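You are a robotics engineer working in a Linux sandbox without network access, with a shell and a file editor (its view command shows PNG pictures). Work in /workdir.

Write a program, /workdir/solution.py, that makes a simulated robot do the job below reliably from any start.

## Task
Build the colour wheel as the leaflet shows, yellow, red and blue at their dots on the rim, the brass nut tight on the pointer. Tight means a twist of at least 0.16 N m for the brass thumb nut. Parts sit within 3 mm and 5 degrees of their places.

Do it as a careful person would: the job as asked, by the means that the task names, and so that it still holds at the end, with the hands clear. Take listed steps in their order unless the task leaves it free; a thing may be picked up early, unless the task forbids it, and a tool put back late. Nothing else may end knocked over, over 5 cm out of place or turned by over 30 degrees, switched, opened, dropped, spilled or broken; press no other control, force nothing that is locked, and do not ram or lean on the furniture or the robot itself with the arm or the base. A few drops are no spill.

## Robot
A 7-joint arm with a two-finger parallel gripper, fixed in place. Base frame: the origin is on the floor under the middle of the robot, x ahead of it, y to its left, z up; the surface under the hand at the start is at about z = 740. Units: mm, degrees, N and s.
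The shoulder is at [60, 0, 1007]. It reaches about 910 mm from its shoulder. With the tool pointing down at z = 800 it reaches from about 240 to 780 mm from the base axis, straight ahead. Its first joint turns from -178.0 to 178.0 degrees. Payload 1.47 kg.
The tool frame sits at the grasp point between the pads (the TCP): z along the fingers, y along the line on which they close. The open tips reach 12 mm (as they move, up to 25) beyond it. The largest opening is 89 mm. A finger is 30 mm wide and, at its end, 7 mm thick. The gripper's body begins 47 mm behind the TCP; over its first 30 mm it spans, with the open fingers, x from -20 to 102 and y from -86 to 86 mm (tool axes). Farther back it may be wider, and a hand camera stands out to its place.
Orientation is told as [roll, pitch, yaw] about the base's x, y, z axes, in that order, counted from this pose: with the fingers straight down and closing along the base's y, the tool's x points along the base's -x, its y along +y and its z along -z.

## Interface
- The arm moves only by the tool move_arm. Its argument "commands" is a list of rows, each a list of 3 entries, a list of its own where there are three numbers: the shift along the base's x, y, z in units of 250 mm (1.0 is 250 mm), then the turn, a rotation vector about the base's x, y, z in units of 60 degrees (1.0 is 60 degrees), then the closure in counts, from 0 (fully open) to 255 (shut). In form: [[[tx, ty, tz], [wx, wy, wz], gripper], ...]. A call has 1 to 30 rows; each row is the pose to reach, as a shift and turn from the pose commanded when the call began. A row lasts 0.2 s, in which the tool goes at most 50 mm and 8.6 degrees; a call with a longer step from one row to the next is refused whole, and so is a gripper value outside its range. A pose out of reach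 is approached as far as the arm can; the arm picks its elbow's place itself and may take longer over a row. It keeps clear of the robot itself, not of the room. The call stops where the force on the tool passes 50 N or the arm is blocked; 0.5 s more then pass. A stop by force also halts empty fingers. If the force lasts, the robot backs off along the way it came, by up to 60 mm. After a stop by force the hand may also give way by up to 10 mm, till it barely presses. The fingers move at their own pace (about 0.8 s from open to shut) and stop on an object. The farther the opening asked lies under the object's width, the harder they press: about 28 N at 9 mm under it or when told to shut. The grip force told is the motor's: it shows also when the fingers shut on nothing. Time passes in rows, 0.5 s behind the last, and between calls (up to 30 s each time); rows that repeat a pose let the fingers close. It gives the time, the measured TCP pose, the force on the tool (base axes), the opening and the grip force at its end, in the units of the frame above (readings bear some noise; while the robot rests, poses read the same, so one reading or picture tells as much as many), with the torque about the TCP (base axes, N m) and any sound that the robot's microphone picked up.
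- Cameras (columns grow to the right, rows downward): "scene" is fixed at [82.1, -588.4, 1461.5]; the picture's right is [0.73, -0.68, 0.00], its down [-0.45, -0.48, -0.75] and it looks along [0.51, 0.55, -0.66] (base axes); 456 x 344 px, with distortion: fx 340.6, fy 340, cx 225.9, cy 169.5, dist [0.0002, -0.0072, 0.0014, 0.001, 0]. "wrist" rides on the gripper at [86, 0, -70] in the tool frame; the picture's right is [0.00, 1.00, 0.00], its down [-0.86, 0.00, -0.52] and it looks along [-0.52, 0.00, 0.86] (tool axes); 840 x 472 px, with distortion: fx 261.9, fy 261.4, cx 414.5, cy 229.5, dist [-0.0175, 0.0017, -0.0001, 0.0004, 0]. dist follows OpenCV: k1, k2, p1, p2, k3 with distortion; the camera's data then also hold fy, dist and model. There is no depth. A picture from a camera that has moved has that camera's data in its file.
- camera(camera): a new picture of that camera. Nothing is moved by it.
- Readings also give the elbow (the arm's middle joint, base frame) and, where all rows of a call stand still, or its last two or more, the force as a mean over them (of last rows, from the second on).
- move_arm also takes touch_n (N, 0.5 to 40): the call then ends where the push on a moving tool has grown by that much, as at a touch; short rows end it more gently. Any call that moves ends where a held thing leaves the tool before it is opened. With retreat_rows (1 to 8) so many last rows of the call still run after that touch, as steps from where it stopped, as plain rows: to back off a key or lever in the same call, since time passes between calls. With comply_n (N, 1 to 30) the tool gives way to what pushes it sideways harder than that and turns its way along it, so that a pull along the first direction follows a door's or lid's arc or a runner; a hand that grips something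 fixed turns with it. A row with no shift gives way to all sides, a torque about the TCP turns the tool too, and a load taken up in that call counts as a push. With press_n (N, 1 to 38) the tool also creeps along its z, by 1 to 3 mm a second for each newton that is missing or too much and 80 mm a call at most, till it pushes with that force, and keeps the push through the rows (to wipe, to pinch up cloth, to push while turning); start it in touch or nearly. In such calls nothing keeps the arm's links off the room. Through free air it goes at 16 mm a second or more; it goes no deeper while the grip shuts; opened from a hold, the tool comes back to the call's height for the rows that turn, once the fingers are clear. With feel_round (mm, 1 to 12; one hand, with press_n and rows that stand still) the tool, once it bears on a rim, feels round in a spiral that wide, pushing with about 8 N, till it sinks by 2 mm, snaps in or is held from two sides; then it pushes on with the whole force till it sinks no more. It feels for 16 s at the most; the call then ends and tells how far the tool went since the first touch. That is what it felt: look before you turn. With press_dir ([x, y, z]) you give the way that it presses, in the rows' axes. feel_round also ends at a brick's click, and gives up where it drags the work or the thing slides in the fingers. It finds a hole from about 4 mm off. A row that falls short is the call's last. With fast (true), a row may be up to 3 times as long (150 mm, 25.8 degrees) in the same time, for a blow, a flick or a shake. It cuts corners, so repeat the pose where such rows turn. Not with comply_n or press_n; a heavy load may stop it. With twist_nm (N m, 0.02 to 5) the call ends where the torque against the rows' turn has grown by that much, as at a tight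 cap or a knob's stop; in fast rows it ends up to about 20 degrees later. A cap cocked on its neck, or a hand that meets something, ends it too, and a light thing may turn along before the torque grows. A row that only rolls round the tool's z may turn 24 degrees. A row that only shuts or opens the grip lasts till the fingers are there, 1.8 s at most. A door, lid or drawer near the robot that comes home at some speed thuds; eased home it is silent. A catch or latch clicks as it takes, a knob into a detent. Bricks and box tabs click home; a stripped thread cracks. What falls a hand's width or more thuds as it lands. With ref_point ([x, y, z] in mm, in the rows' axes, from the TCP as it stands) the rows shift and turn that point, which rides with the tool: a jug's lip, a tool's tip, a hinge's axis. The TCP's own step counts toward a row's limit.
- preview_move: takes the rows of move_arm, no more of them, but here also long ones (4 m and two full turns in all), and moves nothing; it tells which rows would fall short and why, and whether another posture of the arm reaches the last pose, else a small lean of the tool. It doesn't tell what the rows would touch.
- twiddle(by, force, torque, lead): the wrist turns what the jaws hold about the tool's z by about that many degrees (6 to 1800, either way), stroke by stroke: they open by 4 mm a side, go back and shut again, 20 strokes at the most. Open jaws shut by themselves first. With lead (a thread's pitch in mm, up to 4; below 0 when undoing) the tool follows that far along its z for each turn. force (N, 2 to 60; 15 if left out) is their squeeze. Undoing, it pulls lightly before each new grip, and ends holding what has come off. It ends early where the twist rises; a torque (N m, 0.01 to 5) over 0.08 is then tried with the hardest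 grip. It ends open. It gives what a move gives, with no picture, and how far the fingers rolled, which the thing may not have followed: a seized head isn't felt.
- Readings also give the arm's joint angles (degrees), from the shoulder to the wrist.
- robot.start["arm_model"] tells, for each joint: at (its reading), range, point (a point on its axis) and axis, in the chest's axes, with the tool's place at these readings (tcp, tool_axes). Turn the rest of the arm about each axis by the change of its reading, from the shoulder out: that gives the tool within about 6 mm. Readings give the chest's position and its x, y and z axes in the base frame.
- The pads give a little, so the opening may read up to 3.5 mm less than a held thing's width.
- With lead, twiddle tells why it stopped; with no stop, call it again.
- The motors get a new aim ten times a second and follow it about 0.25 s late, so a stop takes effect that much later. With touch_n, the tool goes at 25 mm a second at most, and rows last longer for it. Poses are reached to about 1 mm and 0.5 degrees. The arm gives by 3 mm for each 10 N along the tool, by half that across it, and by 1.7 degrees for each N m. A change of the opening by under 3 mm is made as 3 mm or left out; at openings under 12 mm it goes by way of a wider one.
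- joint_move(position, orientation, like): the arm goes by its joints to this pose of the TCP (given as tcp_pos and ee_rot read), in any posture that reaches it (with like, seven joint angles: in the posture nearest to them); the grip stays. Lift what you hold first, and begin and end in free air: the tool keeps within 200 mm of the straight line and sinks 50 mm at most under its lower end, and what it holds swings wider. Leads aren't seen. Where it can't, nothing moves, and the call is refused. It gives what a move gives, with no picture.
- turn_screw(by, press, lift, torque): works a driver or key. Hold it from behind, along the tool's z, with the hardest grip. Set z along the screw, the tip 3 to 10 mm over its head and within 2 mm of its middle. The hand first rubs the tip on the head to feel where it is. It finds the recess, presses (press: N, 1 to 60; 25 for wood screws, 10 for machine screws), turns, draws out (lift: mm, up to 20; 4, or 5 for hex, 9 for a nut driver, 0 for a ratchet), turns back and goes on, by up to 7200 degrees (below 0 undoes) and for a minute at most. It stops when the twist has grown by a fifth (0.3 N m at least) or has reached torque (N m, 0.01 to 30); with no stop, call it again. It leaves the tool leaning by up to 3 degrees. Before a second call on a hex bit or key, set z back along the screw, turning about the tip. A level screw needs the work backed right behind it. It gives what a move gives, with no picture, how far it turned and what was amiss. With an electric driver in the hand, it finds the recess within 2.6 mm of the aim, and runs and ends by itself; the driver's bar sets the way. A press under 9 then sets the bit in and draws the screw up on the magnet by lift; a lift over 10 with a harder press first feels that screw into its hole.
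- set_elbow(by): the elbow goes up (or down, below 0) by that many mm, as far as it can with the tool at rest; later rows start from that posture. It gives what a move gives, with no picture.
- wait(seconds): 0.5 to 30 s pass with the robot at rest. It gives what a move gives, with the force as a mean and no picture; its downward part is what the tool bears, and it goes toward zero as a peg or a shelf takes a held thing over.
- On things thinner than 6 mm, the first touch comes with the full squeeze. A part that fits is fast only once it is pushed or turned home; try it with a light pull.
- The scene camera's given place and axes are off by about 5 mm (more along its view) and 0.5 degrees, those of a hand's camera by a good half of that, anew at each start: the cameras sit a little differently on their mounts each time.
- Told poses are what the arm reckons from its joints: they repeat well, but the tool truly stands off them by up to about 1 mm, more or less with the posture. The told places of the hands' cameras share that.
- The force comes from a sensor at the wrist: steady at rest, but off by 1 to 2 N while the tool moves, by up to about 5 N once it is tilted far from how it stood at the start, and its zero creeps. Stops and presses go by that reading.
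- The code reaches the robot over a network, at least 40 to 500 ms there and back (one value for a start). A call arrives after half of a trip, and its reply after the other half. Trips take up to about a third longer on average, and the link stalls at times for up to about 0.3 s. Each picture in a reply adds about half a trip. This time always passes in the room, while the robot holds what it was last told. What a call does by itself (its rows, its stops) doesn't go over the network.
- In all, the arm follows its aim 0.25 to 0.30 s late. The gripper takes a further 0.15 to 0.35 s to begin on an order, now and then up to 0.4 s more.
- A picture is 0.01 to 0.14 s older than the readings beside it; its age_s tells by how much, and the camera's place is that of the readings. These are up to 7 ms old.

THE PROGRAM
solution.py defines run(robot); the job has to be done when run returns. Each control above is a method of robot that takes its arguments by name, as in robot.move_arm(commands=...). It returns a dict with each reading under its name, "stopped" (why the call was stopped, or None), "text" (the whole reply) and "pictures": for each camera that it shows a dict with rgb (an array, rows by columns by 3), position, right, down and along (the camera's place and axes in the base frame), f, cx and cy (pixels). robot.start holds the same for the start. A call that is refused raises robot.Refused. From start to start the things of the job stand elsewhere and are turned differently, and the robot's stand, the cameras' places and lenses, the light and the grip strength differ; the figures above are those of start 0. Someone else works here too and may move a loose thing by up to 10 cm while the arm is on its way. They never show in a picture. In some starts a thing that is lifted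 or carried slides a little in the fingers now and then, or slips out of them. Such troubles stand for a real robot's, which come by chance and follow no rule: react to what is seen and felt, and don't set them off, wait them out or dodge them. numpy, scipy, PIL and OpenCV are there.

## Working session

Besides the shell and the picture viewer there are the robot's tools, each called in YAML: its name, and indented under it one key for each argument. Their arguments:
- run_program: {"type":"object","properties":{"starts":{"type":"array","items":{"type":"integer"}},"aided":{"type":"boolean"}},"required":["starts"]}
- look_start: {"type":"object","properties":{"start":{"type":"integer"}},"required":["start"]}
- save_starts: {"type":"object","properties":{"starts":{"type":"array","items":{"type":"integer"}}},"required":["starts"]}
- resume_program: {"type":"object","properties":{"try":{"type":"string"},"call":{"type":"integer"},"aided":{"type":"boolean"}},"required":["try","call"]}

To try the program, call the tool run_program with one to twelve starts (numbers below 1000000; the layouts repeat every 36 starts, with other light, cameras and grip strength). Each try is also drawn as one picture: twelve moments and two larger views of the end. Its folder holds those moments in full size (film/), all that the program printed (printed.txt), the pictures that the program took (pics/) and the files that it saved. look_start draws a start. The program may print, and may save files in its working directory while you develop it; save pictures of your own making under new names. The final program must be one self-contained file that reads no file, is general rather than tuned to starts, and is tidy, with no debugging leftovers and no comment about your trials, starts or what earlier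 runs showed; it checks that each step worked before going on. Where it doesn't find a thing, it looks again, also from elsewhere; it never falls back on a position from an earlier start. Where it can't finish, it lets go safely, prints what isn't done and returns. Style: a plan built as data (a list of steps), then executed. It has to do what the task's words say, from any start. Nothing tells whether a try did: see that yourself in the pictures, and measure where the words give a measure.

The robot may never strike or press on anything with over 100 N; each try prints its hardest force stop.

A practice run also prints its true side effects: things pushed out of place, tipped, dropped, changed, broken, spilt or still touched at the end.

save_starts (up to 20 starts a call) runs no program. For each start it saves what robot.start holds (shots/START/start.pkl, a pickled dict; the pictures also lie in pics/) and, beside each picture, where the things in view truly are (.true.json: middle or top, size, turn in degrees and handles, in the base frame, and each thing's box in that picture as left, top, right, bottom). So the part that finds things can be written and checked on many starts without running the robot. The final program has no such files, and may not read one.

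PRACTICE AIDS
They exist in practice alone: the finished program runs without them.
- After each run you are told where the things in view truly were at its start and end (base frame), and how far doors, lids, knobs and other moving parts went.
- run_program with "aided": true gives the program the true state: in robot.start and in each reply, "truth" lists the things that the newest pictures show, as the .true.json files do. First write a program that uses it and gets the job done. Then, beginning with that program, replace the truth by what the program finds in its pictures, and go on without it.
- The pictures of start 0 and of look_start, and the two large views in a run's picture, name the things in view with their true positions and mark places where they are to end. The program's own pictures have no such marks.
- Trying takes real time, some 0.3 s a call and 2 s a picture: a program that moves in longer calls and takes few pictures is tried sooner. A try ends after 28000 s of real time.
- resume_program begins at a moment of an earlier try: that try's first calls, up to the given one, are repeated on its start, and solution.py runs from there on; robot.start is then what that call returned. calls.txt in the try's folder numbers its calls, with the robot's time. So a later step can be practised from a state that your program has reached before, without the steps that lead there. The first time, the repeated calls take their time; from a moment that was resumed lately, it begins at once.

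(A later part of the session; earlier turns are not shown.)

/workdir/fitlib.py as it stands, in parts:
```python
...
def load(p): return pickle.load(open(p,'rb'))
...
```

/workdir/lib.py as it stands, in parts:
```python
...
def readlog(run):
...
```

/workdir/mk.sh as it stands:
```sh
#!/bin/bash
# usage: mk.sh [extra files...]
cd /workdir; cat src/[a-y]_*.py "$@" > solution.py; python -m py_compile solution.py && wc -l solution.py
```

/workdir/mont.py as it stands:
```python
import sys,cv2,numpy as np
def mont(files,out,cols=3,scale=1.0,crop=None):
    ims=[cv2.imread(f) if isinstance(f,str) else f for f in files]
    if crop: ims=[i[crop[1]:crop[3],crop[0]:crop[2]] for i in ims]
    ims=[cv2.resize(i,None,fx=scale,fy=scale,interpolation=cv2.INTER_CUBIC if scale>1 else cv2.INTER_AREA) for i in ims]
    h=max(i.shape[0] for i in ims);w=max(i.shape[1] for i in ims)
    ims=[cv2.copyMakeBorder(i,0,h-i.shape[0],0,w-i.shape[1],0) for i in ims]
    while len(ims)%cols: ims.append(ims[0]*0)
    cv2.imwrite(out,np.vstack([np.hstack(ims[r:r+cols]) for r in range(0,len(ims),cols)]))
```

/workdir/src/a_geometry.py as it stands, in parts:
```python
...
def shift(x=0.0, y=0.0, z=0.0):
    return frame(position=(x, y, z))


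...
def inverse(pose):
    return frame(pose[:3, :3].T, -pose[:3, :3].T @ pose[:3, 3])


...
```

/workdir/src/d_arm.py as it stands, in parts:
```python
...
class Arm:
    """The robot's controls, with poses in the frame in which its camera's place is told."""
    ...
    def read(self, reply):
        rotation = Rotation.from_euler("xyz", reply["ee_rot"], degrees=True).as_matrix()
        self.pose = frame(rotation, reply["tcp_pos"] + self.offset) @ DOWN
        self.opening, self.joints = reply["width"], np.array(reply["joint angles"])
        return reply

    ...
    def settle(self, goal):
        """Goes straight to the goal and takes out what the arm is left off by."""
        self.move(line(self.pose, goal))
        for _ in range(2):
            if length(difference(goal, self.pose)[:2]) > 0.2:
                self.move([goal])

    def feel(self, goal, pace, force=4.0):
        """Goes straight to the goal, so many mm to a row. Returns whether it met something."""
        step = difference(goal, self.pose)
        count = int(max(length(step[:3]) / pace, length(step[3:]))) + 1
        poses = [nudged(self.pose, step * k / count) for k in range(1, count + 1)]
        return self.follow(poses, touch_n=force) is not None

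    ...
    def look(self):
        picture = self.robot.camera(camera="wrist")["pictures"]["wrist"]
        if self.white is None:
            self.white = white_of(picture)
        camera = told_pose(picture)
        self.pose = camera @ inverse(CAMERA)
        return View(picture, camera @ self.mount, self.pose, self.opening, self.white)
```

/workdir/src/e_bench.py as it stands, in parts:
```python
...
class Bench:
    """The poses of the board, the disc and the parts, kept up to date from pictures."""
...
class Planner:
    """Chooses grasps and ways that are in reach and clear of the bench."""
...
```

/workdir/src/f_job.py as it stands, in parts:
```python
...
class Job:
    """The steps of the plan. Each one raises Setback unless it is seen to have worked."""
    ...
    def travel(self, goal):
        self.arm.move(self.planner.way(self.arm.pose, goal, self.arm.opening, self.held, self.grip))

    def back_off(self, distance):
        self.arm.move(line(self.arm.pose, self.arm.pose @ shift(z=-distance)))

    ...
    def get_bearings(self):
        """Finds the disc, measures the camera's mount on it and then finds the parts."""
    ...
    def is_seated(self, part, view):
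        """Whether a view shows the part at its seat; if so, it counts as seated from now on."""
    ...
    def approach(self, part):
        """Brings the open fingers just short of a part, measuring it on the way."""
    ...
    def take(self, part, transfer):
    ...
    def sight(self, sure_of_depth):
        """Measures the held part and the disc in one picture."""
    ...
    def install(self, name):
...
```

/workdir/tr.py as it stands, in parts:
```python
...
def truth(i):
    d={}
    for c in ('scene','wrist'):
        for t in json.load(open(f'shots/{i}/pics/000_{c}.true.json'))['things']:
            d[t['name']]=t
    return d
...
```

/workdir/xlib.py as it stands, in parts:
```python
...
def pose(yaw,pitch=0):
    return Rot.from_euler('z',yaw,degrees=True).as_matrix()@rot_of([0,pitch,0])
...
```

```bash
cd /workdir && cat src/f_job.py; for f in x_run.py x_survey.py dev_trace.py dev_tail.py lib.py tr.py t9.py; do echo "#### $f"; cat $f 2>/dev/null || cat src/$f; done
```

```text
# ---------------------------------------------------------------- the job

ATTEMPTS = 8
# Where to try again, in mm from the aim, when a part lands on a rim.
PECKS = np.r_[np.zeros((2, 3)), ring(0.8, 0, 6), arc(1.7, range(30, 390, 45))]


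def overhead(x, y):
    """The tool pose from which the camera looks nearly straight down on a place from high up."""
    tool = turn(-Y * 25) @ turn(Z * 180) @ DOWN
    return shift(*(np.array([x, y, TABLE_HEIGHT + 410]) - (tool @ CAMERA)[:3, 3])) @ tool


def facing(target, spin):
    """The upright tool pose from which the camera sees a place clear of the fingers."""
    tool = from_polar(heading(target - SHOULDER), 0, 0, 0, 0, spin)
    return shift(*(target - apply(tool, (40, 0, 190)))) @ tool


class Job:
    """The steps of the plan. Each one raises Setback unless it is seen to have worked."""

    def __init__(self, robot):
        self.arm, self.bench = Arm(robot), Bench()
        self.planner = Planner(self.bench)
        self.held = self.grip = None        # the part in the hand and its pose in the tool frame

    def travel(self, goal):
        self.arm.move(self.planner.way(self.arm.pose, goal, self.arm.opening, self.held, self.grip))

    def back_off(self, distance):
        self.arm.move(line(self.arm.pose, self.arm.pose @ shift(z=-distance)))

    # ---- looking

    def get_bearings(self):
        """Finds the disc, measures the camera's mount on it and then finds the parts."""
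        arm, bench = self.arm, self.bench
        arm.mount, bench.disc_pose = np.eye(4), None
        arm.grip(0)
        for x, y in ((520, 0), (520, 250), (520, -250), (430, 0)):
            arm.swing_to(overhead(x, y))
            arm.move([overhead(x, y)])
            views = [arm.look()]
            if bench.find_disc(views[0]):
                break
        else:
            raise Setback("the disc is not in sight")
        x, y, _ = centre = bench.disc_pose[:3, 3]
        bench.board_pose = bench.disc_pose @ Board.UNDER_DISC
        for pose in (overhead(x - 80, y + 260), overhead(x - 80, y - 260),
                     facing(centre, 100), facing(centre, -100)):
            self.travel(pose)
            views.append(arm.look())
        arm.mount = bench.calibrate(views)
        self.find_parts(views[:3])
        pointer = bench.parts["pointer"].pose
        if pointer is not None:
            bench.cradles = apply(pointer, corners(((-44, -36, 36, 44), (-14, 0, 14), (-8, 0))))

    def find_parts(self, views):
        chart = Chart(apply(self.bench.board_pose, (-90, 0, 6)), (320, 640), 2)
        for part in self.bench.parts.values():
            if not part.seated and not any(self.bench.search(part, some, chart)
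                                           for some in [views] + [[view] for view in views]):
                part.pose = None

    def survey(self, variant):
        """Finds the disc and the loose parts again, from a different side with each variant."""
        arm = self.arm
        arm.grip(0)
        x, y, _ = self.bench.board_pose[:3, 3] + arc(60 * (variant > 0), [130 * variant])[0]
        views = []
        for offset in (0, 260, -260):
            self.travel(overhead(x - 110, y + offset))
            arm.raise_elbow()
            views.append(arm.look())
        if not any(self.bench.find_disc(view) for view in views):
            raise Setback("the disc is not in sight")
        self.find_parts(views)

    def is_seated(self, part, view):
        """Whether a view shows the part at its seat; if so, it counts as seated from now on."""
        if not self.bench.track_disc(view, [(part, self.bench.seat_of(part))]):
            return False
        offset, quality = self.bench.measure_seated(part, view)
        rise = (apply(offset, part.cloud) - part.cloud)[:, 2]
        part.seated = quality > 0.55 and abs(rise).max() < 3.5 and length(offset[:2, 3]) < 2.5
        if part.seated:
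            part.pose = self.bench.seat_of(part) @ turn(Z * heading(offset[:3, 0]))
        return part.seated

    # ---- handling

    def approach(self, part):
        """Brings the open fingers just short of a part, measuring it on the way."""
        arm, views = self.arm, []
        arm.grip(part.width + APPROACH_GAP)
        transfer = self.planner.transfer(part, arm.pose)
        for distance in (LOOK, HOVER, HOVER, HOVER, HOVER):
            self.travel(transfer.pose @ transfer.grasp @ shift(z=-distance))
            if distance == LOOK:
                arm.raise_elbow()
            views.append(arm.look())
            part.pose = transfer.pose
            if not self.bench.track(part, views):
                raise Setback(f"the {part.name} is no longer where it was seen")
            tool = arm.pose @ shift(z=distance)
            if distance == HOVER and len(views) > 1 and rows_needed(part.pose @ transfer.grasp, tool) < 0.2 * 5 \
                    and length((part.pose @ transfer.grasp - tool)[:3, 3]) < 6:
                return transfer._replace(pose=part.pose)
            transfer = self.planner.transfer(part, arm.pose)
        raise Setback(f"the {part.name} does not keep its place")

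    def take(self, part, transfer):
        arm, tool = self.arm, transfer.pose @ transfer.grasp
        self.planner.failed.append(tool)
        arm.move(line(arm.pose, tool @ shift(z=-22)))
        arm.feel(tool, 3)
        if length(difference(tool, arm.pose)[:3]) > 3:
            raise Setback(f"the fingers met something beside the {part.name}")
        x, _, z = apply(inverse(arm.pose), tool[:3, 3])
        arm.grip(0)
        if abs(arm.opening - part.width) > 2.5:
            raise Setback(f"the fingers missed the {part.name}")
        self.held, self.grip = part, shift(x, 0, z) @ inverse(transfer.grasp)
        self.planner.failed.pop()

    def check_hold(self):
        if abs(self.arm.opening - self.held.width) > 3:
            raise Setback(f"the {self.held.name} has slipped out of the fingers")

    def release(self):
        part, self.held = self.held, None
        part.pose = self.arm.pose @ self.grip
        self.arm.grip(part.width + RELEASE_GAP)
        self.back_off(RETREAT)

    def put_down(self, goal):
        """Sets the held part on the table or the board."""
        tool = goal @ inverse(self.grip)
        self.travel(shift(z=15) @ tool)
        self.check_hold()
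        self.arm.feel(shift(z=-3) @ tool, 1.5, 3)
        self.release()

    def measure_grip(self, view, spread, stages):
        fit = fit_pose(self.held, [view], view.tool @ self.grip, spread, stages, view.tool[:3, :3])
        return Fit(inverse(view.tool) @ fit.pose, fit.quality)

    def sight(self, sure_of_depth):
        """Measures the held part and the disc in one picture."""
        self.check_hold()
        view = self.arm.look()
        fit = self.measure_grip(view, (1.5, 0.3, 0.1, 0.3, 1.5, 4), FROM_NEARBY)
        if not sure_of_depth:
            free = self.measure_grip(view, (5, 0.3, 5, 0.3, 10, 15), FROM_AFAR)
            change, free_change = difference(fit.pose, self.grip), difference(free.pose, self.grip)
            if abs(change[0]) > 1.3 or abs(free_change[2]) > 2.2 or fit.quality < free.quality - 0.3:
                fit = free
        if fit.quality < 0.5:
            raise Setback(f"the {self.held.name} has shifted in the fingers")
        self.grip = fit.pose
        if not self.bench.track_disc(view, [(self.held, view.tool @ self.grip)]):
            raise Setback("the disc is no longer where it was seen")

    def insert(self, part, goal):
        """Lowers the held part into its pocket or on to the post."""
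        arm, place = self.arm, inverse(self.bench.disc_pose) @ goal

        def tool_at(height, offset=(0, 0, 0)):
            return self.bench.disc_pose @ shift(*offset) @ place @ shift(z=height) @ inverse(self.grip)

        def height():
            return (inverse(self.bench.disc_pose @ place) @ arm.pose @ self.grip)[2, 3]

        for _ in range(3):
            self.travel(tool_at(part.entry + 10))
            self.sight(False)
            step = difference(tool_at(part.entry + 10), arm.pose)
            if length(step[:3]) < 4 and length(step[3:]) < 4:
                break
        if self.planner.strain(tool_at(0), part.width + RELEASE_GAP,
                               self.bench.obstacles(part), RETREAT) == np.inf:
            raise Setback(f"the {part.name} sits too much askew in the fingers")
        for number, offset in enumerate(PECKS):
            arm.settle(tool_at(part.entry + 2.5, offset))
            met = arm.feel(tool_at(max(part.entry - 8, -1.5), offset), 1)
            self.check_hold()
            if height() < part.entry - 3.5:
                break
            if number == 0:
                self.grip = shift(z=height() - part.entry + 0.3) @ self.grip
                arm.move(line(arm.pose, shift(z=4) @ arm.pose))
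                self.sight(True)
        else:
            raise Setback(f"the {part.name} does not go in")
        if height() > 1.5:
            arm.feel(shift(z=-height() - 1) @ arm.pose, 2.5, 5)

    def install(self, name):
        part = self.bench.parts[name]
        if part.pose is None:
            raise Setback(f"the {name} is not in sight")
        for _ in range(4):
            transfer = self.approach(part)
            self.take(part, transfer)
            if transfer.final:
                break
            self.put_down(transfer.goal)
        else:
            raise Setback(f"the {name} does not come to lie well")
        self.insert(part, transfer.goal)
        self.release()
        if not self.is_seated(part, self.arm.look()):
            raise Setback(f"the {name} is not down on its seat")
#### x_run.py
ORDER=[f"{s} {c}" for s in("large","pale") for c in("blue","red","yellow","green","purple","orange")]+["sleeve","pointer"]
def run(robot):
    job=Job(robot);job.get_bearings()
    for n in ORDER: job.install(n);print(n,'ok',robot.n)
#### x_survey.py
def survey_pose(x,y,z=1150,lean=25):
    tool=turn(-Y*lean)@turn(Z*180)@DOWN
    return shift(*(np.array([x,y,z])-(tool@CAMERA)[:3,3]))@tool
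def aimed(target,distance,spin,lean=0):
    tool=from_polar(heading(target-SHOULDER),0,0,0,-lean,spin)
    spot=CAMERA[:3,3]+distance*np.array([-0.24,0,0.97])
    return shift(*(target-apply(tool,spot)))@tool
def polar_path(a,b):
    a,b=to_polar(a),to_polar(b);ps=[from_polar(*(a+(b-a)*t)) for t in np.linspace(0,1,11)]
    n=10*max(rows_needed(p,q) for p,q in zip(ps,ps[1:]))
    return [from_polar(*(a+(b-a)*t)) for t in eased(n)]
def run(robot):
    arm=Arm(robot);disc=Disc()
    arm.grip(0);p=survey_pose(520,0);arm.swing_to(p);arm.move([p])
    v=arm.look();g=disc.sighting(v,772);f=fit_pose(disc,[v],g,[5,5,5,.3,.3,3]);c=f.pose[:3,3]
    print(np.round(c,1),f.quality)
    for p in (survey_pose(c[0]-90,c[1]+290),survey_pose(c[0]-90,c[1]-290),aimed(c,260,100),aimed(c,260,-100)):
        arm.move(polar_path(arm.pose,p));arm.look();print(np.round(posture(p)),arm.joints)
#### dev_trace.py


# ======== development tracing
np.set_printoptions(precision=2,suppress=True,linewidth=200)
_tf=open('trace.txt','w')
def T(*a): print(*a,file=_tf,flush=True)
def _pv(p): return None if p is None else np.r_[p[:3,3],heading(p[:3,0]),angle_between(p[:3,2],Z)]
def _wrap(cls,name,fn):
    old=getattr(cls,name)
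    def new(self,*a,**k):
        r=old(self,*a,**k);fn(self,r,*a,**k);return r
    setattr(cls,name,new)
_wrap(Bench,'best_fit',lambda s,r,part,views,g:T('   fit',part.name,len(views),_pv(r.pose),round(r.quality,2)))
_wrap(Bench,'track_disc',lambda s,r,*a:T('   disc',r,_pv(s.disc_pose)))
_wrap(Bench,'calibrate',lambda s,r,*a:T('calib',difference(r,np.eye(4)),_pv(s.disc_pose),_pv(s.board_pose)))
_wrap(Bench,'measure_seated',lambda s,r,part,v:T('  seated?',part.name,difference(r.pose,np.eye(4)),round(r.quality,2),'rise',abs((apply(r.pose,part.cloud)-part.cloud)[:,2]).max().round(1)))
_wrap(Planner,'transfer',lambda s,r,part,t:T('  plan',part.name,r.final,'lean',round(angle_between(r.grasp[:3,2],-Z)),'spin',round(heading(-r.grasp[:3,0])),to_polar(r.pose@r.grasp).round(),to_polar(r.goal@r.grasp).round()))
_wrap(Job,'measure_grip',lambda s,r,*a:T('   grip',difference(r.pose,s.grip),round(r.quality,2)))
_wrap(Arm,'feel',lambda s,r,goal,*a:T('  feel',r,'off',-difference(goal,s.pose)[:3],'F',s._reply['force'],'call',getattr(s.robot,'n',0)))
_wrap(Arm,'settle',lambda s,r,goal:T('  settle',-difference(goal,s.pose)))
_wrap(Arm,'read',lambda s,r,*a:setattr(s,'_reply',r))
_wrap(Arm,'swing_to',lambda s,r,*a:T('  swing',s.joints))
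_wrap(Job,'take',lambda s,r,*a:T('  took',s.arm.opening,s.arm.joints,'t',s.arm._reply['t']))
_si=Setback.__init__
Setback.__init__=lambda s,m:(_si(s,m),T('SETBACK',m))[0]
#### dev_tail.py


# ======== development harness (not part of the final program)
import pickle as _pickle, time as _time, traceback as _tb
class _Rec:
    def __init__(s, robot):
        s._r = robot; s.start = robot.start; s.Refused = robot.Refused; s.n = 0
        s._f = open('log.pkl', 'wb'); s._log('start', {}, robot.start)
    def _log(s, name, kw, r):
        if isinstance(r, dict):
            r = dict(r); r['pictures'] = {k: dict(v, rgb=cv2.imencode('.png', v['rgb'])[1]) for k, v in (r.get('pictures') or {}).items()}
        _pickle.dump((name, kw, r), s._f); s._f.flush()
    def __getattr__(s, name):
        def call(**kw):
            s.n += 1
            try: r = getattr(s._r, name)(**kw)
            except s.Refused as e:
                s._log(name, kw, 'REFUSED ' + str(e)); raise
            s._log(name, kw, r); return r
        return call
_run = run
def run(robot):
    _run(_Rec(robot))
#### lib.py
# dev: load src pieces into one namespace
import glob,pickle,time,sys
for _f in sorted(glob.glob('/workdir/src/[a-y]_*.py')): exec(compile(open(_f).read(),_f,'exec'))
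from mont import mont
np.set_printoptions(precision=2,suppress=True,linewidth=170)
NOM=frame(np.array([[0,-.8559,-.5172],[1,0,0],[0,-.5172,.8559]]),(86.3,0,-69.5))
M4=frame(turn([0.03,0.12,-0.04])[:3,:3],(-0.1,-2.14,1.11))
def oldview(n,white=None,mount=M4):
    d=pickle.load(open('/workdir/runs/'+n+'.pkl','rb'));c=d['pic'];t=told_pose(c)
    return View(c,t@mount,t@inverse(NOM),d['width'],white_of(c) if white is None else white)
def pv(p):
    return np.r_[p[:3,3],heading(p[:3,0]),np.degrees(np.arcsin(np.clip(p[:2,2],-1,1)))]
def draw(view,items,size=None,scale=3,blind=None):
    "items: (shape,pose)"
    im=np.uint8(np.clip(view.rgb*200,0,255))[:,:,::-1]
    pts=[]
    for k,(sh,p) in enumerate(items):
        m=view.hand if blind is None or k else np.maximum(view.hand,blind)
        for e in sh.edges(view,p,True):
            e=unhidden(view,p,e,m)
            if len(e.points): pts.append(view.project(apply(p,e.points)))
    pts=np.concatenate(pts) if pts else np.array([[420.,236]])
    o=np.zeros(2,int)
    if size:
        c=((pts.min(0)+pts.max(0))/2).astype(int);o=np.clip(c-size//2,0,[840-size,472-size]);im=im[o[1]:o[1]+size,o[0]:o[0]+size]
    im=cv2.resize(im,None,fx=scale,fy=scale,interpolation=cv2.INTER_CUBIC)
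    for q in pts: cv2.circle(im,tuple(int(a) for a in (((q-o+.5)*scale-.5)*16).round()),14,(255,0,255),-1,cv2.LINE_AA,4)
    return im
def readlog(run):
    out=[]
    with open(f'/workdir/runs/{run}/log.pkl','rb') as f:
        while True:
            try: out.append(pickle.load(f))
            except EOFError: break
    for n,kw,r in out:
        if isinstance(r,dict):
            for p in r['pictures'].values(): p['rgb']=cv2.imdecode(p['rgb'],1)
    return out
def logviews(run,mount=np.eye(4)):
    vs=[];w=None;op=88
    for n,kw,r in readlog(run):
        if isinstance(r,dict) and 'width' in r: op=r['width']
        if n=='camera':
            c=r['pictures']['wrist'];w=white_of(c) if w is None else w;t=told_pose(c)
            vs.append(View(c,t@mount,t@inverse(CAMERA),op,w))
    return vs
TN={'sleeve':'pointer sleeve','nut':'brass thumb nut','pointer':'wheel pointer'}
def allparts(): return [Segment(n) for n in PAINTS]+[Sleeve(),Pointer(),Nut()]
def mid(part,pose): c=part.cloud;return apply(pose,(c.min(0)+c.max(0))/2)
#### tr.py
import json,pickle,numpy as np
def truth(i):
    d={}
    for c in ('scene','wrist'):
        for t in json.load(open(f'shots/{i}/pics/000_{c}.true.json'))['things']:
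            d[t['name']]=t
    return d
def start(i): return pickle.load(open(f'shots/{i}/start.pkl','rb'))
#### t9.py
from lib import *
from tr import *
exec(open('dev_trace.py').read().replace("open('trace.txt','w')","sys.stdout"))
for run,i in(('008_start3',3),('008_start30',30)):
    vs=logviews(run);job=Job(type('R',(),{'start':start(i)}));b=job.bench
    t=time.time();b.find_disc(vs[0]);b.calibrate(vs);job.find_parts(vs[:3]);print(time.time()-t)
    for n in [f"{s} {c}" for s in("large","pale") for c in("blue","red","yellow","green","purple","orange")]+["sleeve","pointer","nut"]:
        p=b.parts[n];t=time.time();tr=job.planner.transfer(p,vs[-1].tool);t1=time.time()
        w=job.planner.way(tr.pose@tr.grasp,shift(z=p.entry+10)@tr.goal@tr.grasp,p.width,p,inverse(tr.grasp));print('     ',round(t1-t,2),round(time.time()-t1,2),len(w),max(q[2,3] for q in w).round(),max(map(rows_needed,w,w[1:])).round(2))
        p.pose=b.seat_of(p);p.seated=True
```

View /workdir/start0/pics/000_wrist.png

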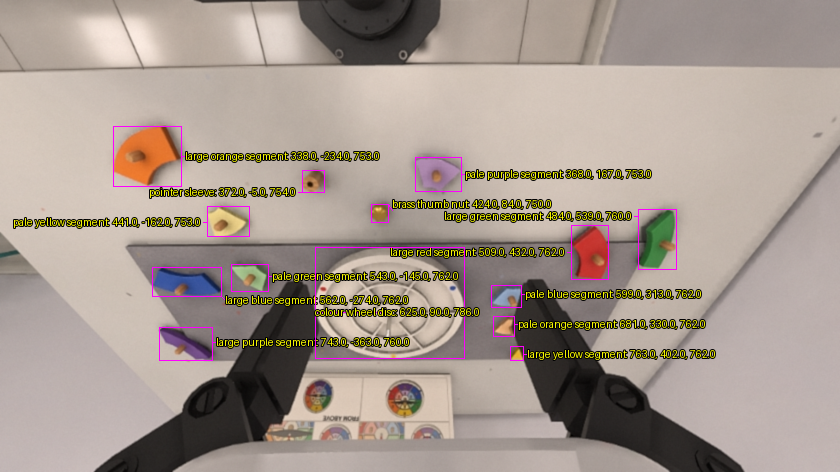

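```bash
cd /workdir && ./mk.sh x_run.py dev_trace.py dev_tail.py && ls runs; python -c "
from tr import *
for k,v in truth(0).items(): print(k,{a:b for a,b in v.items() if a not in('name','box')})" | cut -c1-220
```

```text
1321 solution.py
002_start1
004_start4
005_start4
006_start4
008_start3
008_start30
large yellow segment {'centre': [763.0, 402.0, 762.0], 'size': [53.0, 115.0, 27.0], 'yaw': 14.0, 'tilt': 0, 'foot_top_z': [749.0, 776.0]}
pale yellow segment {'centre': [441.0, -162.0, 753.0], 'size': [44.0, 65.0, 27.0], 'yaw': 23.0, 'tilt': 0, 'foot_top_z': [740.0, 767.0]}
large orange segment {'centre': [338.0, -234.0, 753.0], 'size': [53.0, 115.0, 27.0], 'yaw': -149.0, 'tilt': 0, 'foot_top_z': [740.0, 767.0]}
pale orange segment {'centre': [681.0, 330.0, 762.0], 'size': [44.0, 65.0, 27.0], 'yaw': 0.0, 'tilt': 0, 'foot_top_z': [749.0, 776.0]}
large red segment {'centre': [509.0, 432.0, 762.0], 'size': [53.0, 115.0, 27.0], 'yaw': 113.0, 'tilt': 0, 'foot_top_z': [749.0, 776.0]}
pale red segment {'centre': [742.0, -147.0, 762.0], 'size': [44.0, 65.0, 27.0], 'yaw': 9.0, 'tilt': 0, 'foot_top_z': [749.0, 776.0]}
large purple segment {'centre': [743.0, -363.0, 760.0], 'size': [53.0, 115.0, 27.0], 'yaw': 139.0, 'tilt': 10, 'foot_top_z': [737.0, 784.0]}
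pale purple segment {'centre': [368.0, 167.0, 753.0], 'size': [44.0, 65.0, 27.0], 'yaw': 167.0, 'tilt': 0, 'foot_top_z': [740.0, 767.0]}
large blue segment {'centre': [562.0, -274.0, 762.0], 'size': [53.0, 115.0, 27.0], 'yaw': -9.0, 'tilt': 0, 'foot_top_z': [749.0, 776.0]}
pale blue segment {'centre': [599.0, 313.0, 762.0], 'size': [44.0, 65.0, 27.0], 'yaw': 0.0, 'tilt': 0, 'foot_top_z': [749.0, 776.0]}
large green segment {'centre': [484.0, 539.0, 760.0], 'size': [53.0, 115.0, 27.0], 'yaw': 104.0, 'tilt': 17, 'foot_top_z': [739.0, 781.0]}
pale green segment {'centre': [543.0, -145.0, 762.0], 'size': [44.0, 65.0, 27.0], 'yaw': -57.0, 'tilt': 0, 'foot_top_z': [749.0, 776.0]}
pointer sleeve {'centre': [372.0, -5.0, 754.0], 'size': [22.0, 22.0, 29.0], 'yaw': 133.0, 'tilt': 0, 'foot_top_z': [740.0, 769.0]}
wheel pointer {'centre': [657.0, -83.0, 761.0], 'size': [200.0, 24.0, 8.0], 'yaw': 0.0, 'tilt': 0, 'foot_top_z': [757.0, 765.0]}
brass thumb nut {'centre': [424.0, 84.0, 750.0], 'size': [26.0, 26.0, 21.0], 'yaw': 71.0, 'tilt': 0, 'foot_top_z': [740.0, 761.0]}
colour wheel disc {'centre': [625.0, 90.0, 786.0], 'size': [270.0, 270.0, 75.0], 'yaw': -90.0, 'tilt': 0, 'foot_top_z': [749.0, 824.0]}
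```

run_program:
  starts: [4]
  aided: true

```text
start 4: the program ran to its end; ended at 542 s after 293 calls; force stops 0; side effects: none; picture: runs/009_start4/film.png
truly, at the start (base frame, mm): large yellow segment middle [691.0, 418.0, 762.0], turned -75.0 degrees; pale yellow segment middle [300.0, -212.0, 753.0], turned -77.0 degrees; large orange segment middle [404.0, -319.0, 759.0], turned -60.0 degrees; pale orange segment middle [576.0, 317.0, 762.0], turned 86.0 degrees; large red segment middle [558.0, 455.0, 762.0], turned 0.0 degrees; pale red segment middle [631.0, -155.0, 762.0], turned 0.0 degrees; large purple segment middle [734.0, -254.0, 762.0], turned -133.0 degrees; pale purple segment middle [345.0, 433.0, 753.0], turned -109.0 degrees; large blue segment middle [554.0, -305.0, 762.0], turned -56.0 degrees; pale blue segment middle [388.0, 164.0, 753.0], turned 2.0 degrees; large green segment middle [463.0, 359.0, 762.0], turned 2.0 degrees; pale green segment middle [344.0, 10.0, 753.0], turned -121.0 degrees; pointer sleeve middle [453.0, 517.0, 763.0], turned -40.0 degrees; wheel pointer middle [607.0, -83.0, 761.0], turned 0.0 degrees; brass thumb nut middle [549.0, -132.0, 759.0], turned 176.0 degrees; colour wheel disc middle [575.0, 90.0, 786.0], turned -90.0 degrees
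truly, at the end (base frame, mm): large yellow segment middle [669.0, 89.0, 778.0], turned 0.0 degrees; pale yellow segment middle [622.0, 90.0, 778.0], turned 0.0 degrees; large orange segment middle [622.0, 9.0, 778.0], turned -60.0 degrees; pale orange segment middle [599.0, 49.0, 778.0], turned -60.0 degrees; large red segment middle [528.0, 10.0, 778.0], turned -120.0 degrees; pale red segment middle [551.0, 48.0, 778.0], turned -119.0 degrees; large purple segment middle [481.0, 89.0, 778.0], turned -180.0 degrees; pale purple segment middle [527.0, 90.0, 778.0], turned 180.0 degrees; large blue segment middle [528.0, 171.0, 778.0], turned 120.0 degrees; pale blue segment middle [551.0, 131.0, 778.0], turned 120.0 degrees; large green segment middle [622.0, 170.0, 778.0], turned 60.0 degrees; pale green segment middle [600.0, 131.0, 778.0], turned 60.0 degrees; wheel pointer middle [575.0, 90.0, 805.0], turned 90.0 degrees; brass thumb nut middle [549.0, -132.0, 759.0], turned 176.0 degrees; colour wheel disc middle [575.0, 90.0, 786.0], turned -90.0 degrees; colour wheel work board middle [597.0, 90.0, 748.0], turned -90.0 degrees
large blue ok 38
large red ok 57
large yellow ok 77
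large green ok 95
large purple ok 115
large orange ok 136
pale blue ok 153
pale red ok 171
pale yellow ok 190
pale green ok 209
pale purple ok 227
pale orange ok 246
sleeve ok 272
pointer ok 293
```

View /workdir/runs/009_start4/film.png

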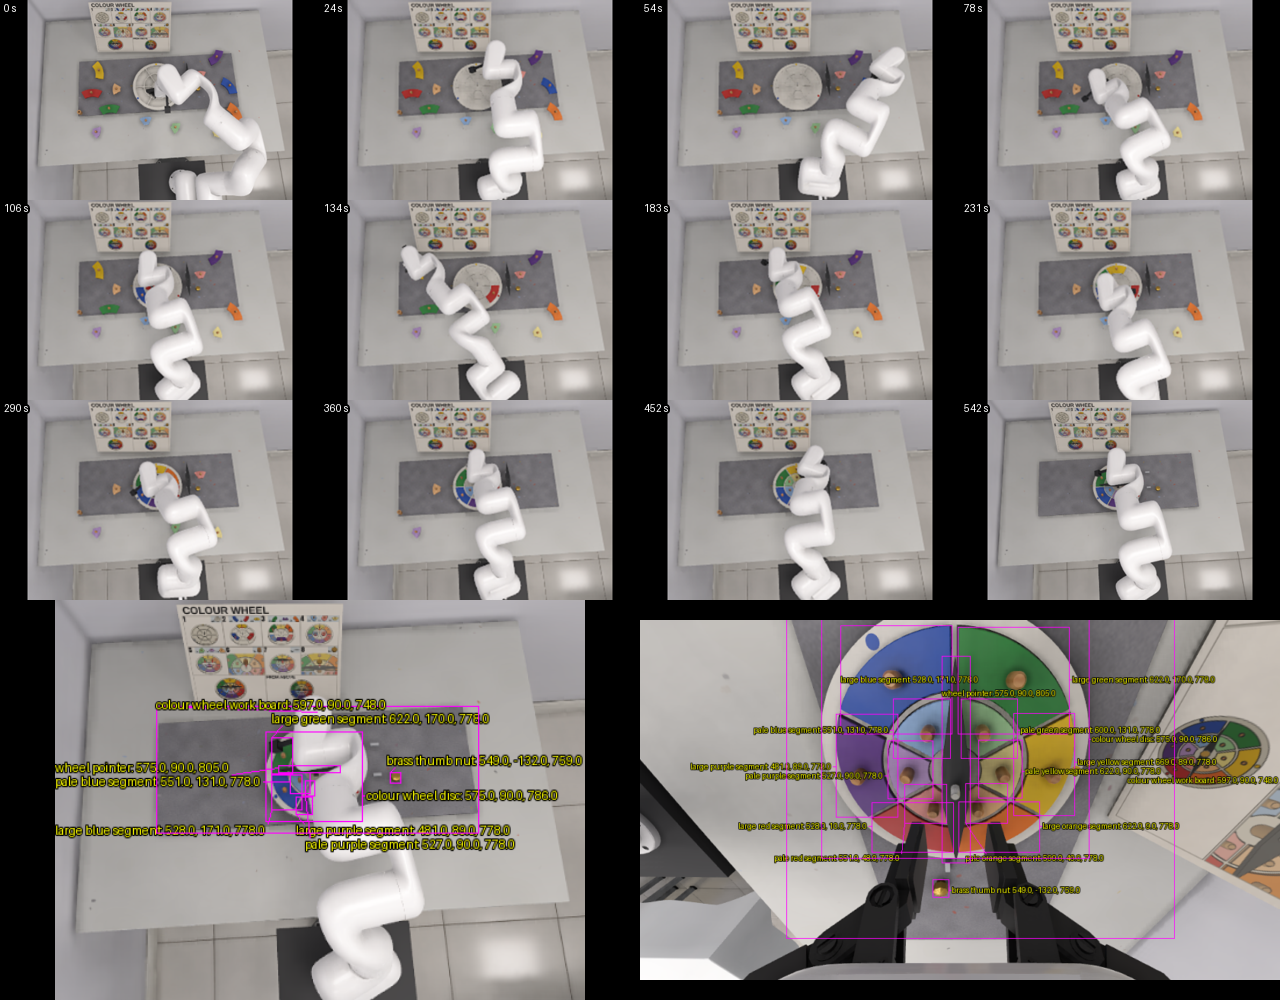

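```bash
cd /workdir && grep -n "" runs/009_start4/trace.txt | sed -n '1,75p' | cut -c1-170; echo ...; tail -75 runs/009_start4/trace.txt | cut -c1-170
```

```text
1:  swing [  0.3 -31.8  -0.2 141.3   0.   45.5   0.3]
2:calib [-0.13 -1.66  0.69  0.06  0.08  0.12] [574.36  89.27 771.91  -0.01   0.1 ] [595.98  89.82 748.91   0.03   0.  ]
3:   fit large yellow 3 [691.62 413.7  758.13 -75.18   0.44] 0.97
4:   fit pale yellow 3 [ 299.9  -213.37  750.88  -76.6     0.41] 0.98
5:   fit large orange 3 [ 406.52 -323.41  755.77  -60.11    7.02] 0.94
6:   fit pale orange 3 [575.53 317.32 758.6   86.34   0.66] 0.95
7:   fit large red 3 [561.54 455.   757.97  -0.05   0.12] 0.88
8:   fit pale red 3 [ 631.34 -155.5   759.6    -0.35    1.2 ] 0.96
9:   fit large purple 3 [ 730.16 -257.28  759.64 -133.6     0.61] 0.84
10:   fit pale purple 3 [ 344.01  431.65  749.17 -108.92    0.19] 0.97
11:   fit large blue 3 [ 555.2  -309.91  759.22  -55.79    0.91] 0.95
12:   fit pale blue 3 [388.71 163.72 750.1    2.49   0.63] 0.95
13:   fit large green 3 [466.29 358.52 758.61   1.54   0.65] 0.96
14:   fit pale green 3 [ 343.42    7.73  750.76 -121.01    1.47] 0.92
15:   fit sleeve 3 [452.13 517.38 762.02   2.41   0.58] 0.85
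16:   fit pointer 3 [606.31 -83.53 761.33  -0.01   0.45] 0.88
17:   fit nut 3 [ 548.55 -132.46  762.53   16.49    1.4 ] 0.8
18:  plan large blue True lean 0 spin 180 [-32. 584. 786.   1.   1. -24.] [ 21. 497. 801.  -0.   0.  99.]
19:   fit large blue 1 [ 555.41 -309.33  758.97  -55.75    0.36] 0.97
20:  plan large blue True lean 0 spin 180 [-32. 584. 786.  -0.   0. -24.] [ 21. 497. 801.  -0.   0.  99.]
21:   fit large blue 2 [ 555.36 -309.5   759.37  -55.78    0.23] 0.96
22:  feel False off [-0.34 -0.74  0.24] F [0.1, 0.0, 0.3] call 24
23:  took 12.4 [-11.3  37.4 -24.1  99.2  19.5  47.6  11.5] t 61.3
24:   grip [ 1.43 -0.11  0.01 -0.01 -0.19  0.12] 0.54
25:   grip [-0.24 -0.04  3.02  0.03  2.01  0.14] 0.95
26:   disc True [574.69  89.07 771.95  -0.13   0.05]
27:   grip [-0.03  0.02  0.01  0.03  0.04  0.01] 0.95
28:   grip [-0.04  0.01  0.03  0.02  0.   -0.01] 0.95
29:   disc True [574.29  89.2  771.81  -0.03   0.12]
30:  settle [ 0.65 -0.17 -0.13  0.25  0.23  0.37]
31:  feel False off [-0.44  0.51  1.37] F [-0.6, -0.2, 2.2] call 35
32:   disc True [574.38  89.29 771.89   0.03   0.09]
33:  seated? large blue [ 0.09  0.06 -0.04  0.33  0.15 -0.29] 0.96 rise 0.4
34:  plan large red True lean 0 spin 180 [ 42. 677. 785.   0.  -0. -42.] [   1.  465.  801.    0.    0. -121.]
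35:   fit large red 1 [561.75 454.47 759.41   0.23   1.5 ] 0.93
36:  plan large red True lean 0 spin 180 [ 42. 678. 786.   0.   1. -42.] [   1.  465.  801.    0.    0. -121.]
37:   fit large red 2 [561.13 454.6  759.41   0.04   0.5 ] 0.9
38:  feel False off [ 0.18 -0.82 -0.2 ] F [-0.2, 0.1, 0.1] call 46
39:  took 12.4 [43.4 54.1 -2.  65.7  1.6 60.8 41.4] t 101.4
40:   grip [ 0.3  -0.25  0.05  0.19  0.66 -0.05] 0.86
41:   grip [ 0.01 -0.28  0.48  0.21  0.14 -0.01] 0.89
42:   disc True [574.58  89.51 772.03  -0.09   0.09]
43:  settle [ 0.55 -0.28 -0.25 -0.39  0.15  0.15]
44:  feel True off [0.16 0.62 1.45] F [0.2, 0.0, 0.4] call 54
45:   disc True [574.71  89.16 771.87  -0.03   0.1 ]
46:  seated? large red [-0.28  0.09  0.59 -1.04  0.27  0.31] 0.84 rise 1.6
47:  plan large yellow True lean 10 spin -75 [ 33. 753. 787.  -0. -10.  -3.] [  8. 619. 804.  10.   1.  97.]
48:   fit large yellow 1 [691.47 413.5  759.95 -75.09   0.19] 0.96
49:  plan large yellow True lean 10 spin -75 [ 33. 752. 789.  -1. -10.  -3.] [  8. 619. 804.  10.   1.  97.]
50:   fit large yellow 2 [691.57 413.52 760.17 -74.98   0.18] 0.96
51:  feel False off [ 0.43 -0.36  0.12] F [0.0, 0.1, 0.2] call 65
52:  took 12.8 [32.7 66.5  1.5 45.5 -2.3 58.2  4.2] t 139.0
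53:   grip [-0.95 -0.17 -0.02 -0.07  1.05  3.11] 0.79
54:   grip [-0.89 -0.18 -0.15 -0.07  1.13  3.1 ] 0.8
55:   disc True [574.71  89.12 772.04  -0.03   0.09]
56:  settle [-0.4   0.27 -0.69  0.34  0.29 -0.07]
57:  feel False off [ 0.41 -0.33  1.51] F [-0.2, -0.1, 2.6] call 74
58:   disc True [574.53  89.09 771.84  -0.02   0.03]
59:  seated? large yellow [ 0.15 -0.39  0.72  0.24 -0.06  0.24] 0.87 rise 1.0
60:  plan large green True lean 0 spin 180 [ 41. 542. 785.  -1.  -0. -40.] [ 17. 590. 801.  -0.   0.  43.]
61:   fit large green 1 [465.89 358.39 759.13   1.58   0.79] 0.98
62:  plan large green True lean 0 spin 180 [ 41. 541. 786.  -0.  -1. -40.] [ 17. 590. 801.  -0.   0.  43.]
63:   fit large green 2 [466.13 358.36 759.39   1.64   0.34] 0.97
64:  feel False off [ 0.04  0.06 -0.48] F [0.2, 0.2, 0.2] call 85
65:  took 12.4 [ 62.7  30.  -22.8 111.   16.6  41.8  28.6] t 178.4
66:   grip [ 0.24 -0.05  0.06  0.03  0.41  0.13] 0.9
67:   grip [-0.15 -0.09  0.61  0.01 -0.26  0.02] 0.93
68:   disc True [574.4   89.04 772.08  -0.02   0.04]
69:  settle [ 0.48  0.33 -0.32 -0.04 -0.41  0.1 ]
70:  feel True off [ 0.28 -0.18  1.58] F [0.3, 1.4, 0.6] call 92
71:   disc True [574.59  89.48 771.96   0.05   0.05]
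72:  seated? large green [-0.37 -0.39  0.8  -0.27 -0.8   0.15] 0.94 rise 1.2
73:  plan large purple True lean 10 spin -75 [-21. 716. 789.  -2.  -9.  -8.] [ 12. 426. 804. -10.  -0. -87.]
74:   fit large purple 1 [ 730.53 -257.12  760.09 -133.64    4.4 ] 0.94
75:  plan large purple True lean 10 spin -90 [-21. 717. 789.  -8.  -8. -23.] [  12.  427.  804.  -10.    2. -102.]
...
  seated? pale yellow [-0.21  0.07  1.5  -0.13 -0.54  0.02] 0.95 rise 1.7
  plan pale green True lean 0 spin -90 [  1. 283. 778.   1.  -0. -32.] [ 14. 555. 802.  -0.   0. 136.]
   fit pale green 1 [ 343.12    7.69  750.57 -120.78    1.91] 0.91
  plan pale green True lean 0 spin -90 [  1. 284. 777.   2.   1. -32.] [ 14. 555. 802.  -0.   0. 136.]
   fit pale green 2 [ 342.99    7.8   750.58 -120.85    0.33] 0.88
  feel False off [-0.6   0.01  0.03] F [0.5, -0.3, -0.2] call 197
  took 12.4 [ 12.8 -11.1 -12.7 166.5  -5.2  24.5  35.5] t 377.0
   grip [-0.14 -0.16  0.    0.03  0.15  0.67] 0.82
   grip [-0.2  -0.16  0.11  0.04  0.26  0.68] 0.81
   disc True [574.8   89.13 772.03  -0.04   0.02]
  settle [ 0.26  0.44  0.04  0.21 -0.15 -0.03]
  feel True off [0.15 0.24 1.64] F [0.5, 0.5, 0.3] call 206
   disc True [574.64  89.25 771.93  -0.02   0.03]
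  seated? pale green [-0.01 -0.22  1.26  0.17  0.62 -0.01] 0.84 rise 1.5
  plan pale purple True lean 0 spin 90 [ 57. 517. 776.   0.  -0. 104.] [ 11. 474. 802.   0.  -0.  79.]
   fit pale purple 1 [ 343.65  431.02  750.24 -109.26    0.76] 0.88
  plan pale purple True lean 0 spin 90 [ 57. 516. 777.  -1.   0. 104.] [ 11. 474. 802.   0.  -0.  79.]
   fit pale purple 2 [ 343.74  431.08  750.62 -108.93    0.56] 0.84
  feel False off [-0.01 -0.05 -0.11] F [0.6, -0.1, 0.1] call 216
  took 12.4 [  50.6   25.2    6.   117.9   -3.7   37.  -101.8] t 413.1
   grip [ 0.22 -0.08 -0.01 -0.01 -0.27 -0.49] 0.78
   grip [ 0.35 -0.07 -0.22 -0.   -0.39 -0.54] 0.79
   disc True [574.57  89.15 771.9    0.05   0.05]
  settle [-0.89 -1.1  -0.63  0.23  0.24  0.04]
  feel False off [-0.1   0.3   1.97] F [-0.4, -0.4, 3.1] call 224
   disc True [574.18  89.09 772.06   0.02   0.07]
  seated? pale purple [-0.09 -0.    0.66  0.6   0.33 -0.3 ] 0.92 rise 0.9
  plan pale orange True lean 10 spin 180 [ 32. 607. 788.  -7.   6.  55.] [  5. 542. 804.   9.   4. -65.]
   fit pale orange 1 [575.64 317.68 760.26  86.04   0.6 ] 0.96
  plan pale orange True lean 10 spin 180 [ 32. 607. 789.  -8.   6.  54.] [  5. 542. 804.   9.   4. -65.]
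   fit pale orange 2 [575.45 317.66 760.12  86.07   0.46] 0.95
  feel False off [ 0.26  0.34 -0.55] F [0.4, 0.0, -0.1] call 234
  took 12.4 [ 43.4  44.2 -12.1  83.2   1.   60.  -52.8] t 442.7
   grip [ 0.49 -0.03  0.01 -0.01 -0.28  0.66] 0.57
   grip [-0.63 -0.02  1.77 -0.   -0.66  0.72] 0.61
   disc True [574.45  89.43 771.98  -0.02   0.05]
  settle [-0.41 -0.02  0.64  0.01 -0.03 -0.04]
  feel True off [0.49 0.09 2.54] F [0.4, 0.0, 0.5] call 242
  feel False off [ 0.3  -0.1   2.34] F [-0.9, 0.0, 3.8] call 243
   disc True [574.47  89.45 772.06  -0.02   0.04]
  seated? pale orange [0.08 0.42 0.63 0.04 0.14 0.51] 0.87 rise 0.7
  plan sleeve True lean 0 spin 0 [ 53. 649. 784.   1.  -0. -20.] [ 10. 522. 808.  -0.   0. -10.]
   fit sleeve 1 [ 451.11  515.69  760.97 -148.99    0.85] 0.96
  plan sleeve True lean 0 spin 0 [ 53. 647. 782.  -0.  -1. -22.] [ 10. 522. 808.  -0.   0. -10.]
   fit sleeve 2 [ 451.72  515.99  762.61 -154.77    0.52] 0.96
  feel False off [ 0.07  0.79 -0.4 ] F [0.0, -0.1, 0.5] call 254
  took 20.4 [ 64.6  47.8 -16.4  79.6  14.7  53.9  19.8] t 480.2
   grip [-1.22 -0.14 -0.02 -0.06  0.39  0.1 ] 0.87
   grip [-0.84  0.01  1.21  0.   -7.48  3.56] 0.38
   disc True [574.43  89.33 772.23  -0.01   0.08]
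  settle [ 0.04  0.23 -0.78  0.09  0.14 -0.1 ]
  feel True off [-0.25  0.53  6.02] F [-0.4, -0.3, 0.1] call 262
   grip [ 1.52 -0.    0.03 -0.02 -1.24 -0.19] 0.69
   disc True [574.49  89.17 772.12  -0.01   0.11]
  settle [-0.41 -0.02 -0.54 -0.22 -0.45  0.19]
  feel False off [ 0.31  0.39 -0.64] F [0.4, 0.1, 0.0] call 268
  feel False off [ 0.1  -0.3   1.36] F [0.4, 0.1, 0.6] call 269
   disc True [574.36  89.14 772.15  -0.01   0.13]
  seated? sleeve [-0.   -0.01  0.05  0.19  0.34 -1.76] 0.86 rise 0.1
  plan pointer True lean 0 spin 0 [ -9. 553. 784.   0.   0.   9.] [ 10. 522. 828.  -0.   0.  80.]
   fit pointer 1 [ 614.58  -83.1   778.65 -179.46    6.16] 0.66
  plan pointer True lean 0 spin 0 [ -9. 558. 801.  -0.  -6.   9.] [ 10. 522. 828.  -0.   0.  80.]
   fit pointer 2 [607.05 -83.74 762.29 179.97   0.12] 0.71
  plan pointer True lean 0 spin 0 [ -9. 553. 785.   0.  -0.   9.] [ 10. 522. 828.  -0.   0.  80.]
   fit pointer 3 [606.86 -83.74 761.95 179.97   2.58] 0.68
  feel False off [-0.77  0.4   0.28] F [0.4, -0.2, -0.5] call 281
  took 24.5 [ 22.1  34.5 -32.8 108.3  22.7  43.7 -22.3] t 522.6
   grip [-0.43 -0.08  0.04  0.01  0.53 -0.22] 0.89
   grip [-0.78 -0.09  0.59  0.02  0.26 -0.22] 0.9
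   disc True [574.73  89.24 772.03   0.     0.04]
  settle [ 0.29  0.01  0.14  0.27 -0.1   0.02]
  feel False off [-0.01 -0.28  0.74] F [0.3, 0.1, -0.2] call 289
  feel True off [ 0.1  -0.1   1.84] F [0.1, 0.1, 0.5] call 290
   disc True [574.43  89.12 771.98   0.01   0.04]
  seated? pointer [-0.   -0.08  0.06  2.55  0.07 -0.08] 0.74 rise 0.6
```

```bash
cd /workdir && tail -4 runs/009_start4/calls.txt && cat > mkstate.py <<'E'
# dev: replay a run's log offline and pickle the job after each install
from lib import *
import pickle as pk
run_=sys.argv[1];log=readlog(run_)
class R:
    start=log[0][2];n=0
    class Refused(Exception):pass
    def __getattr__(s,name):
        def call(**kw):
            s.n+=1;assert log[s.n][0]==name,(s.n,name,log[s.n][0]);return log[s.n][2]
        return call
r=R();job=Job(r);t=time.time();job.get_bearings()
for n in [f"{s} {c}" for s in("large","pale") for c in("blue","red","yellow","green","purple","orange")]+["sleeve","pointer"]:
    job.install(n)
a,b=job.arm,job.bench
pk.dump(dict(arm={k:v for k,v in vars(a).items() if k!='robot'},board=b.board_pose,disc=b.disc_pose,cradles=b.cradles,parts={n:(p.pose,p.seated) for n,p in b.parts.items()}),open(f'/workdir/runs/{run_}/state.pkl','wb'))
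print(r.n,time.time()-t)
E
python mkstate.py 009_start4
cat > x_nut.py <<'E'
def restore(robot,path):
    import pickle
    s=pickle.load(open(path,'rb'));job=Job.__new__(Job);job.arm=Arm.__new__(Arm);vars(job.arm).update(s['arm']);job.arm.robot=robot
    b=job.bench=Bench();b.board_pose,b.disc_pose,b.cradles=s['board'],s['disc'],s['cradles']
    for n,(p,q) in s['parts'].items(): b.parts[n].pose,b.parts[n].seated=p,q
    job.planner=Planner(b);job.held=job.grip=None
    return job
def run(robot):
    job=restore(robot,'/workdir/runs/009_start4/state.pkl');arm,b=job.arm,job.bench;part=b.parts['nut']
    tr=job.approach(part);job.take(part,tr)
    place=inverse(b.disc_pose)@tr.goal
    at=lambda h:b.disc_pose@place@shift(z=h)@inverse(job.grip)
    H=lambda:(inverse(b.disc_pose@place)@arm.pose@job.grip)[2,3]
    job.travel(at(25));job.sight(False);arm.settle(at(17.5));arm.feel(at(5),1);print('height',H(),robot.n);arm.look()
    for k in range(5):
        r=arm.read(robot.twiddle(by=1080,force=15,lead=1.25,torque=0.22));print(H(),r['text'].replace('\n','; ')[:700]);arm.look()
        if r['stopped'] and 'twist' in r['stopped']: break
    job.back_off(70);v=arm.look()
    for n in('pointer','nut'): job.is_seated(b.parts[n],v)
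E
./mk.sh x_nut.py dev_trace.py dev_tail.py
```

```text
290 538.5 s move_arm
291 540.0 s move_arm
292 541.6 s move_arm
293 541.8 s camera
293 18.15594172477722
1336 solution.py
```

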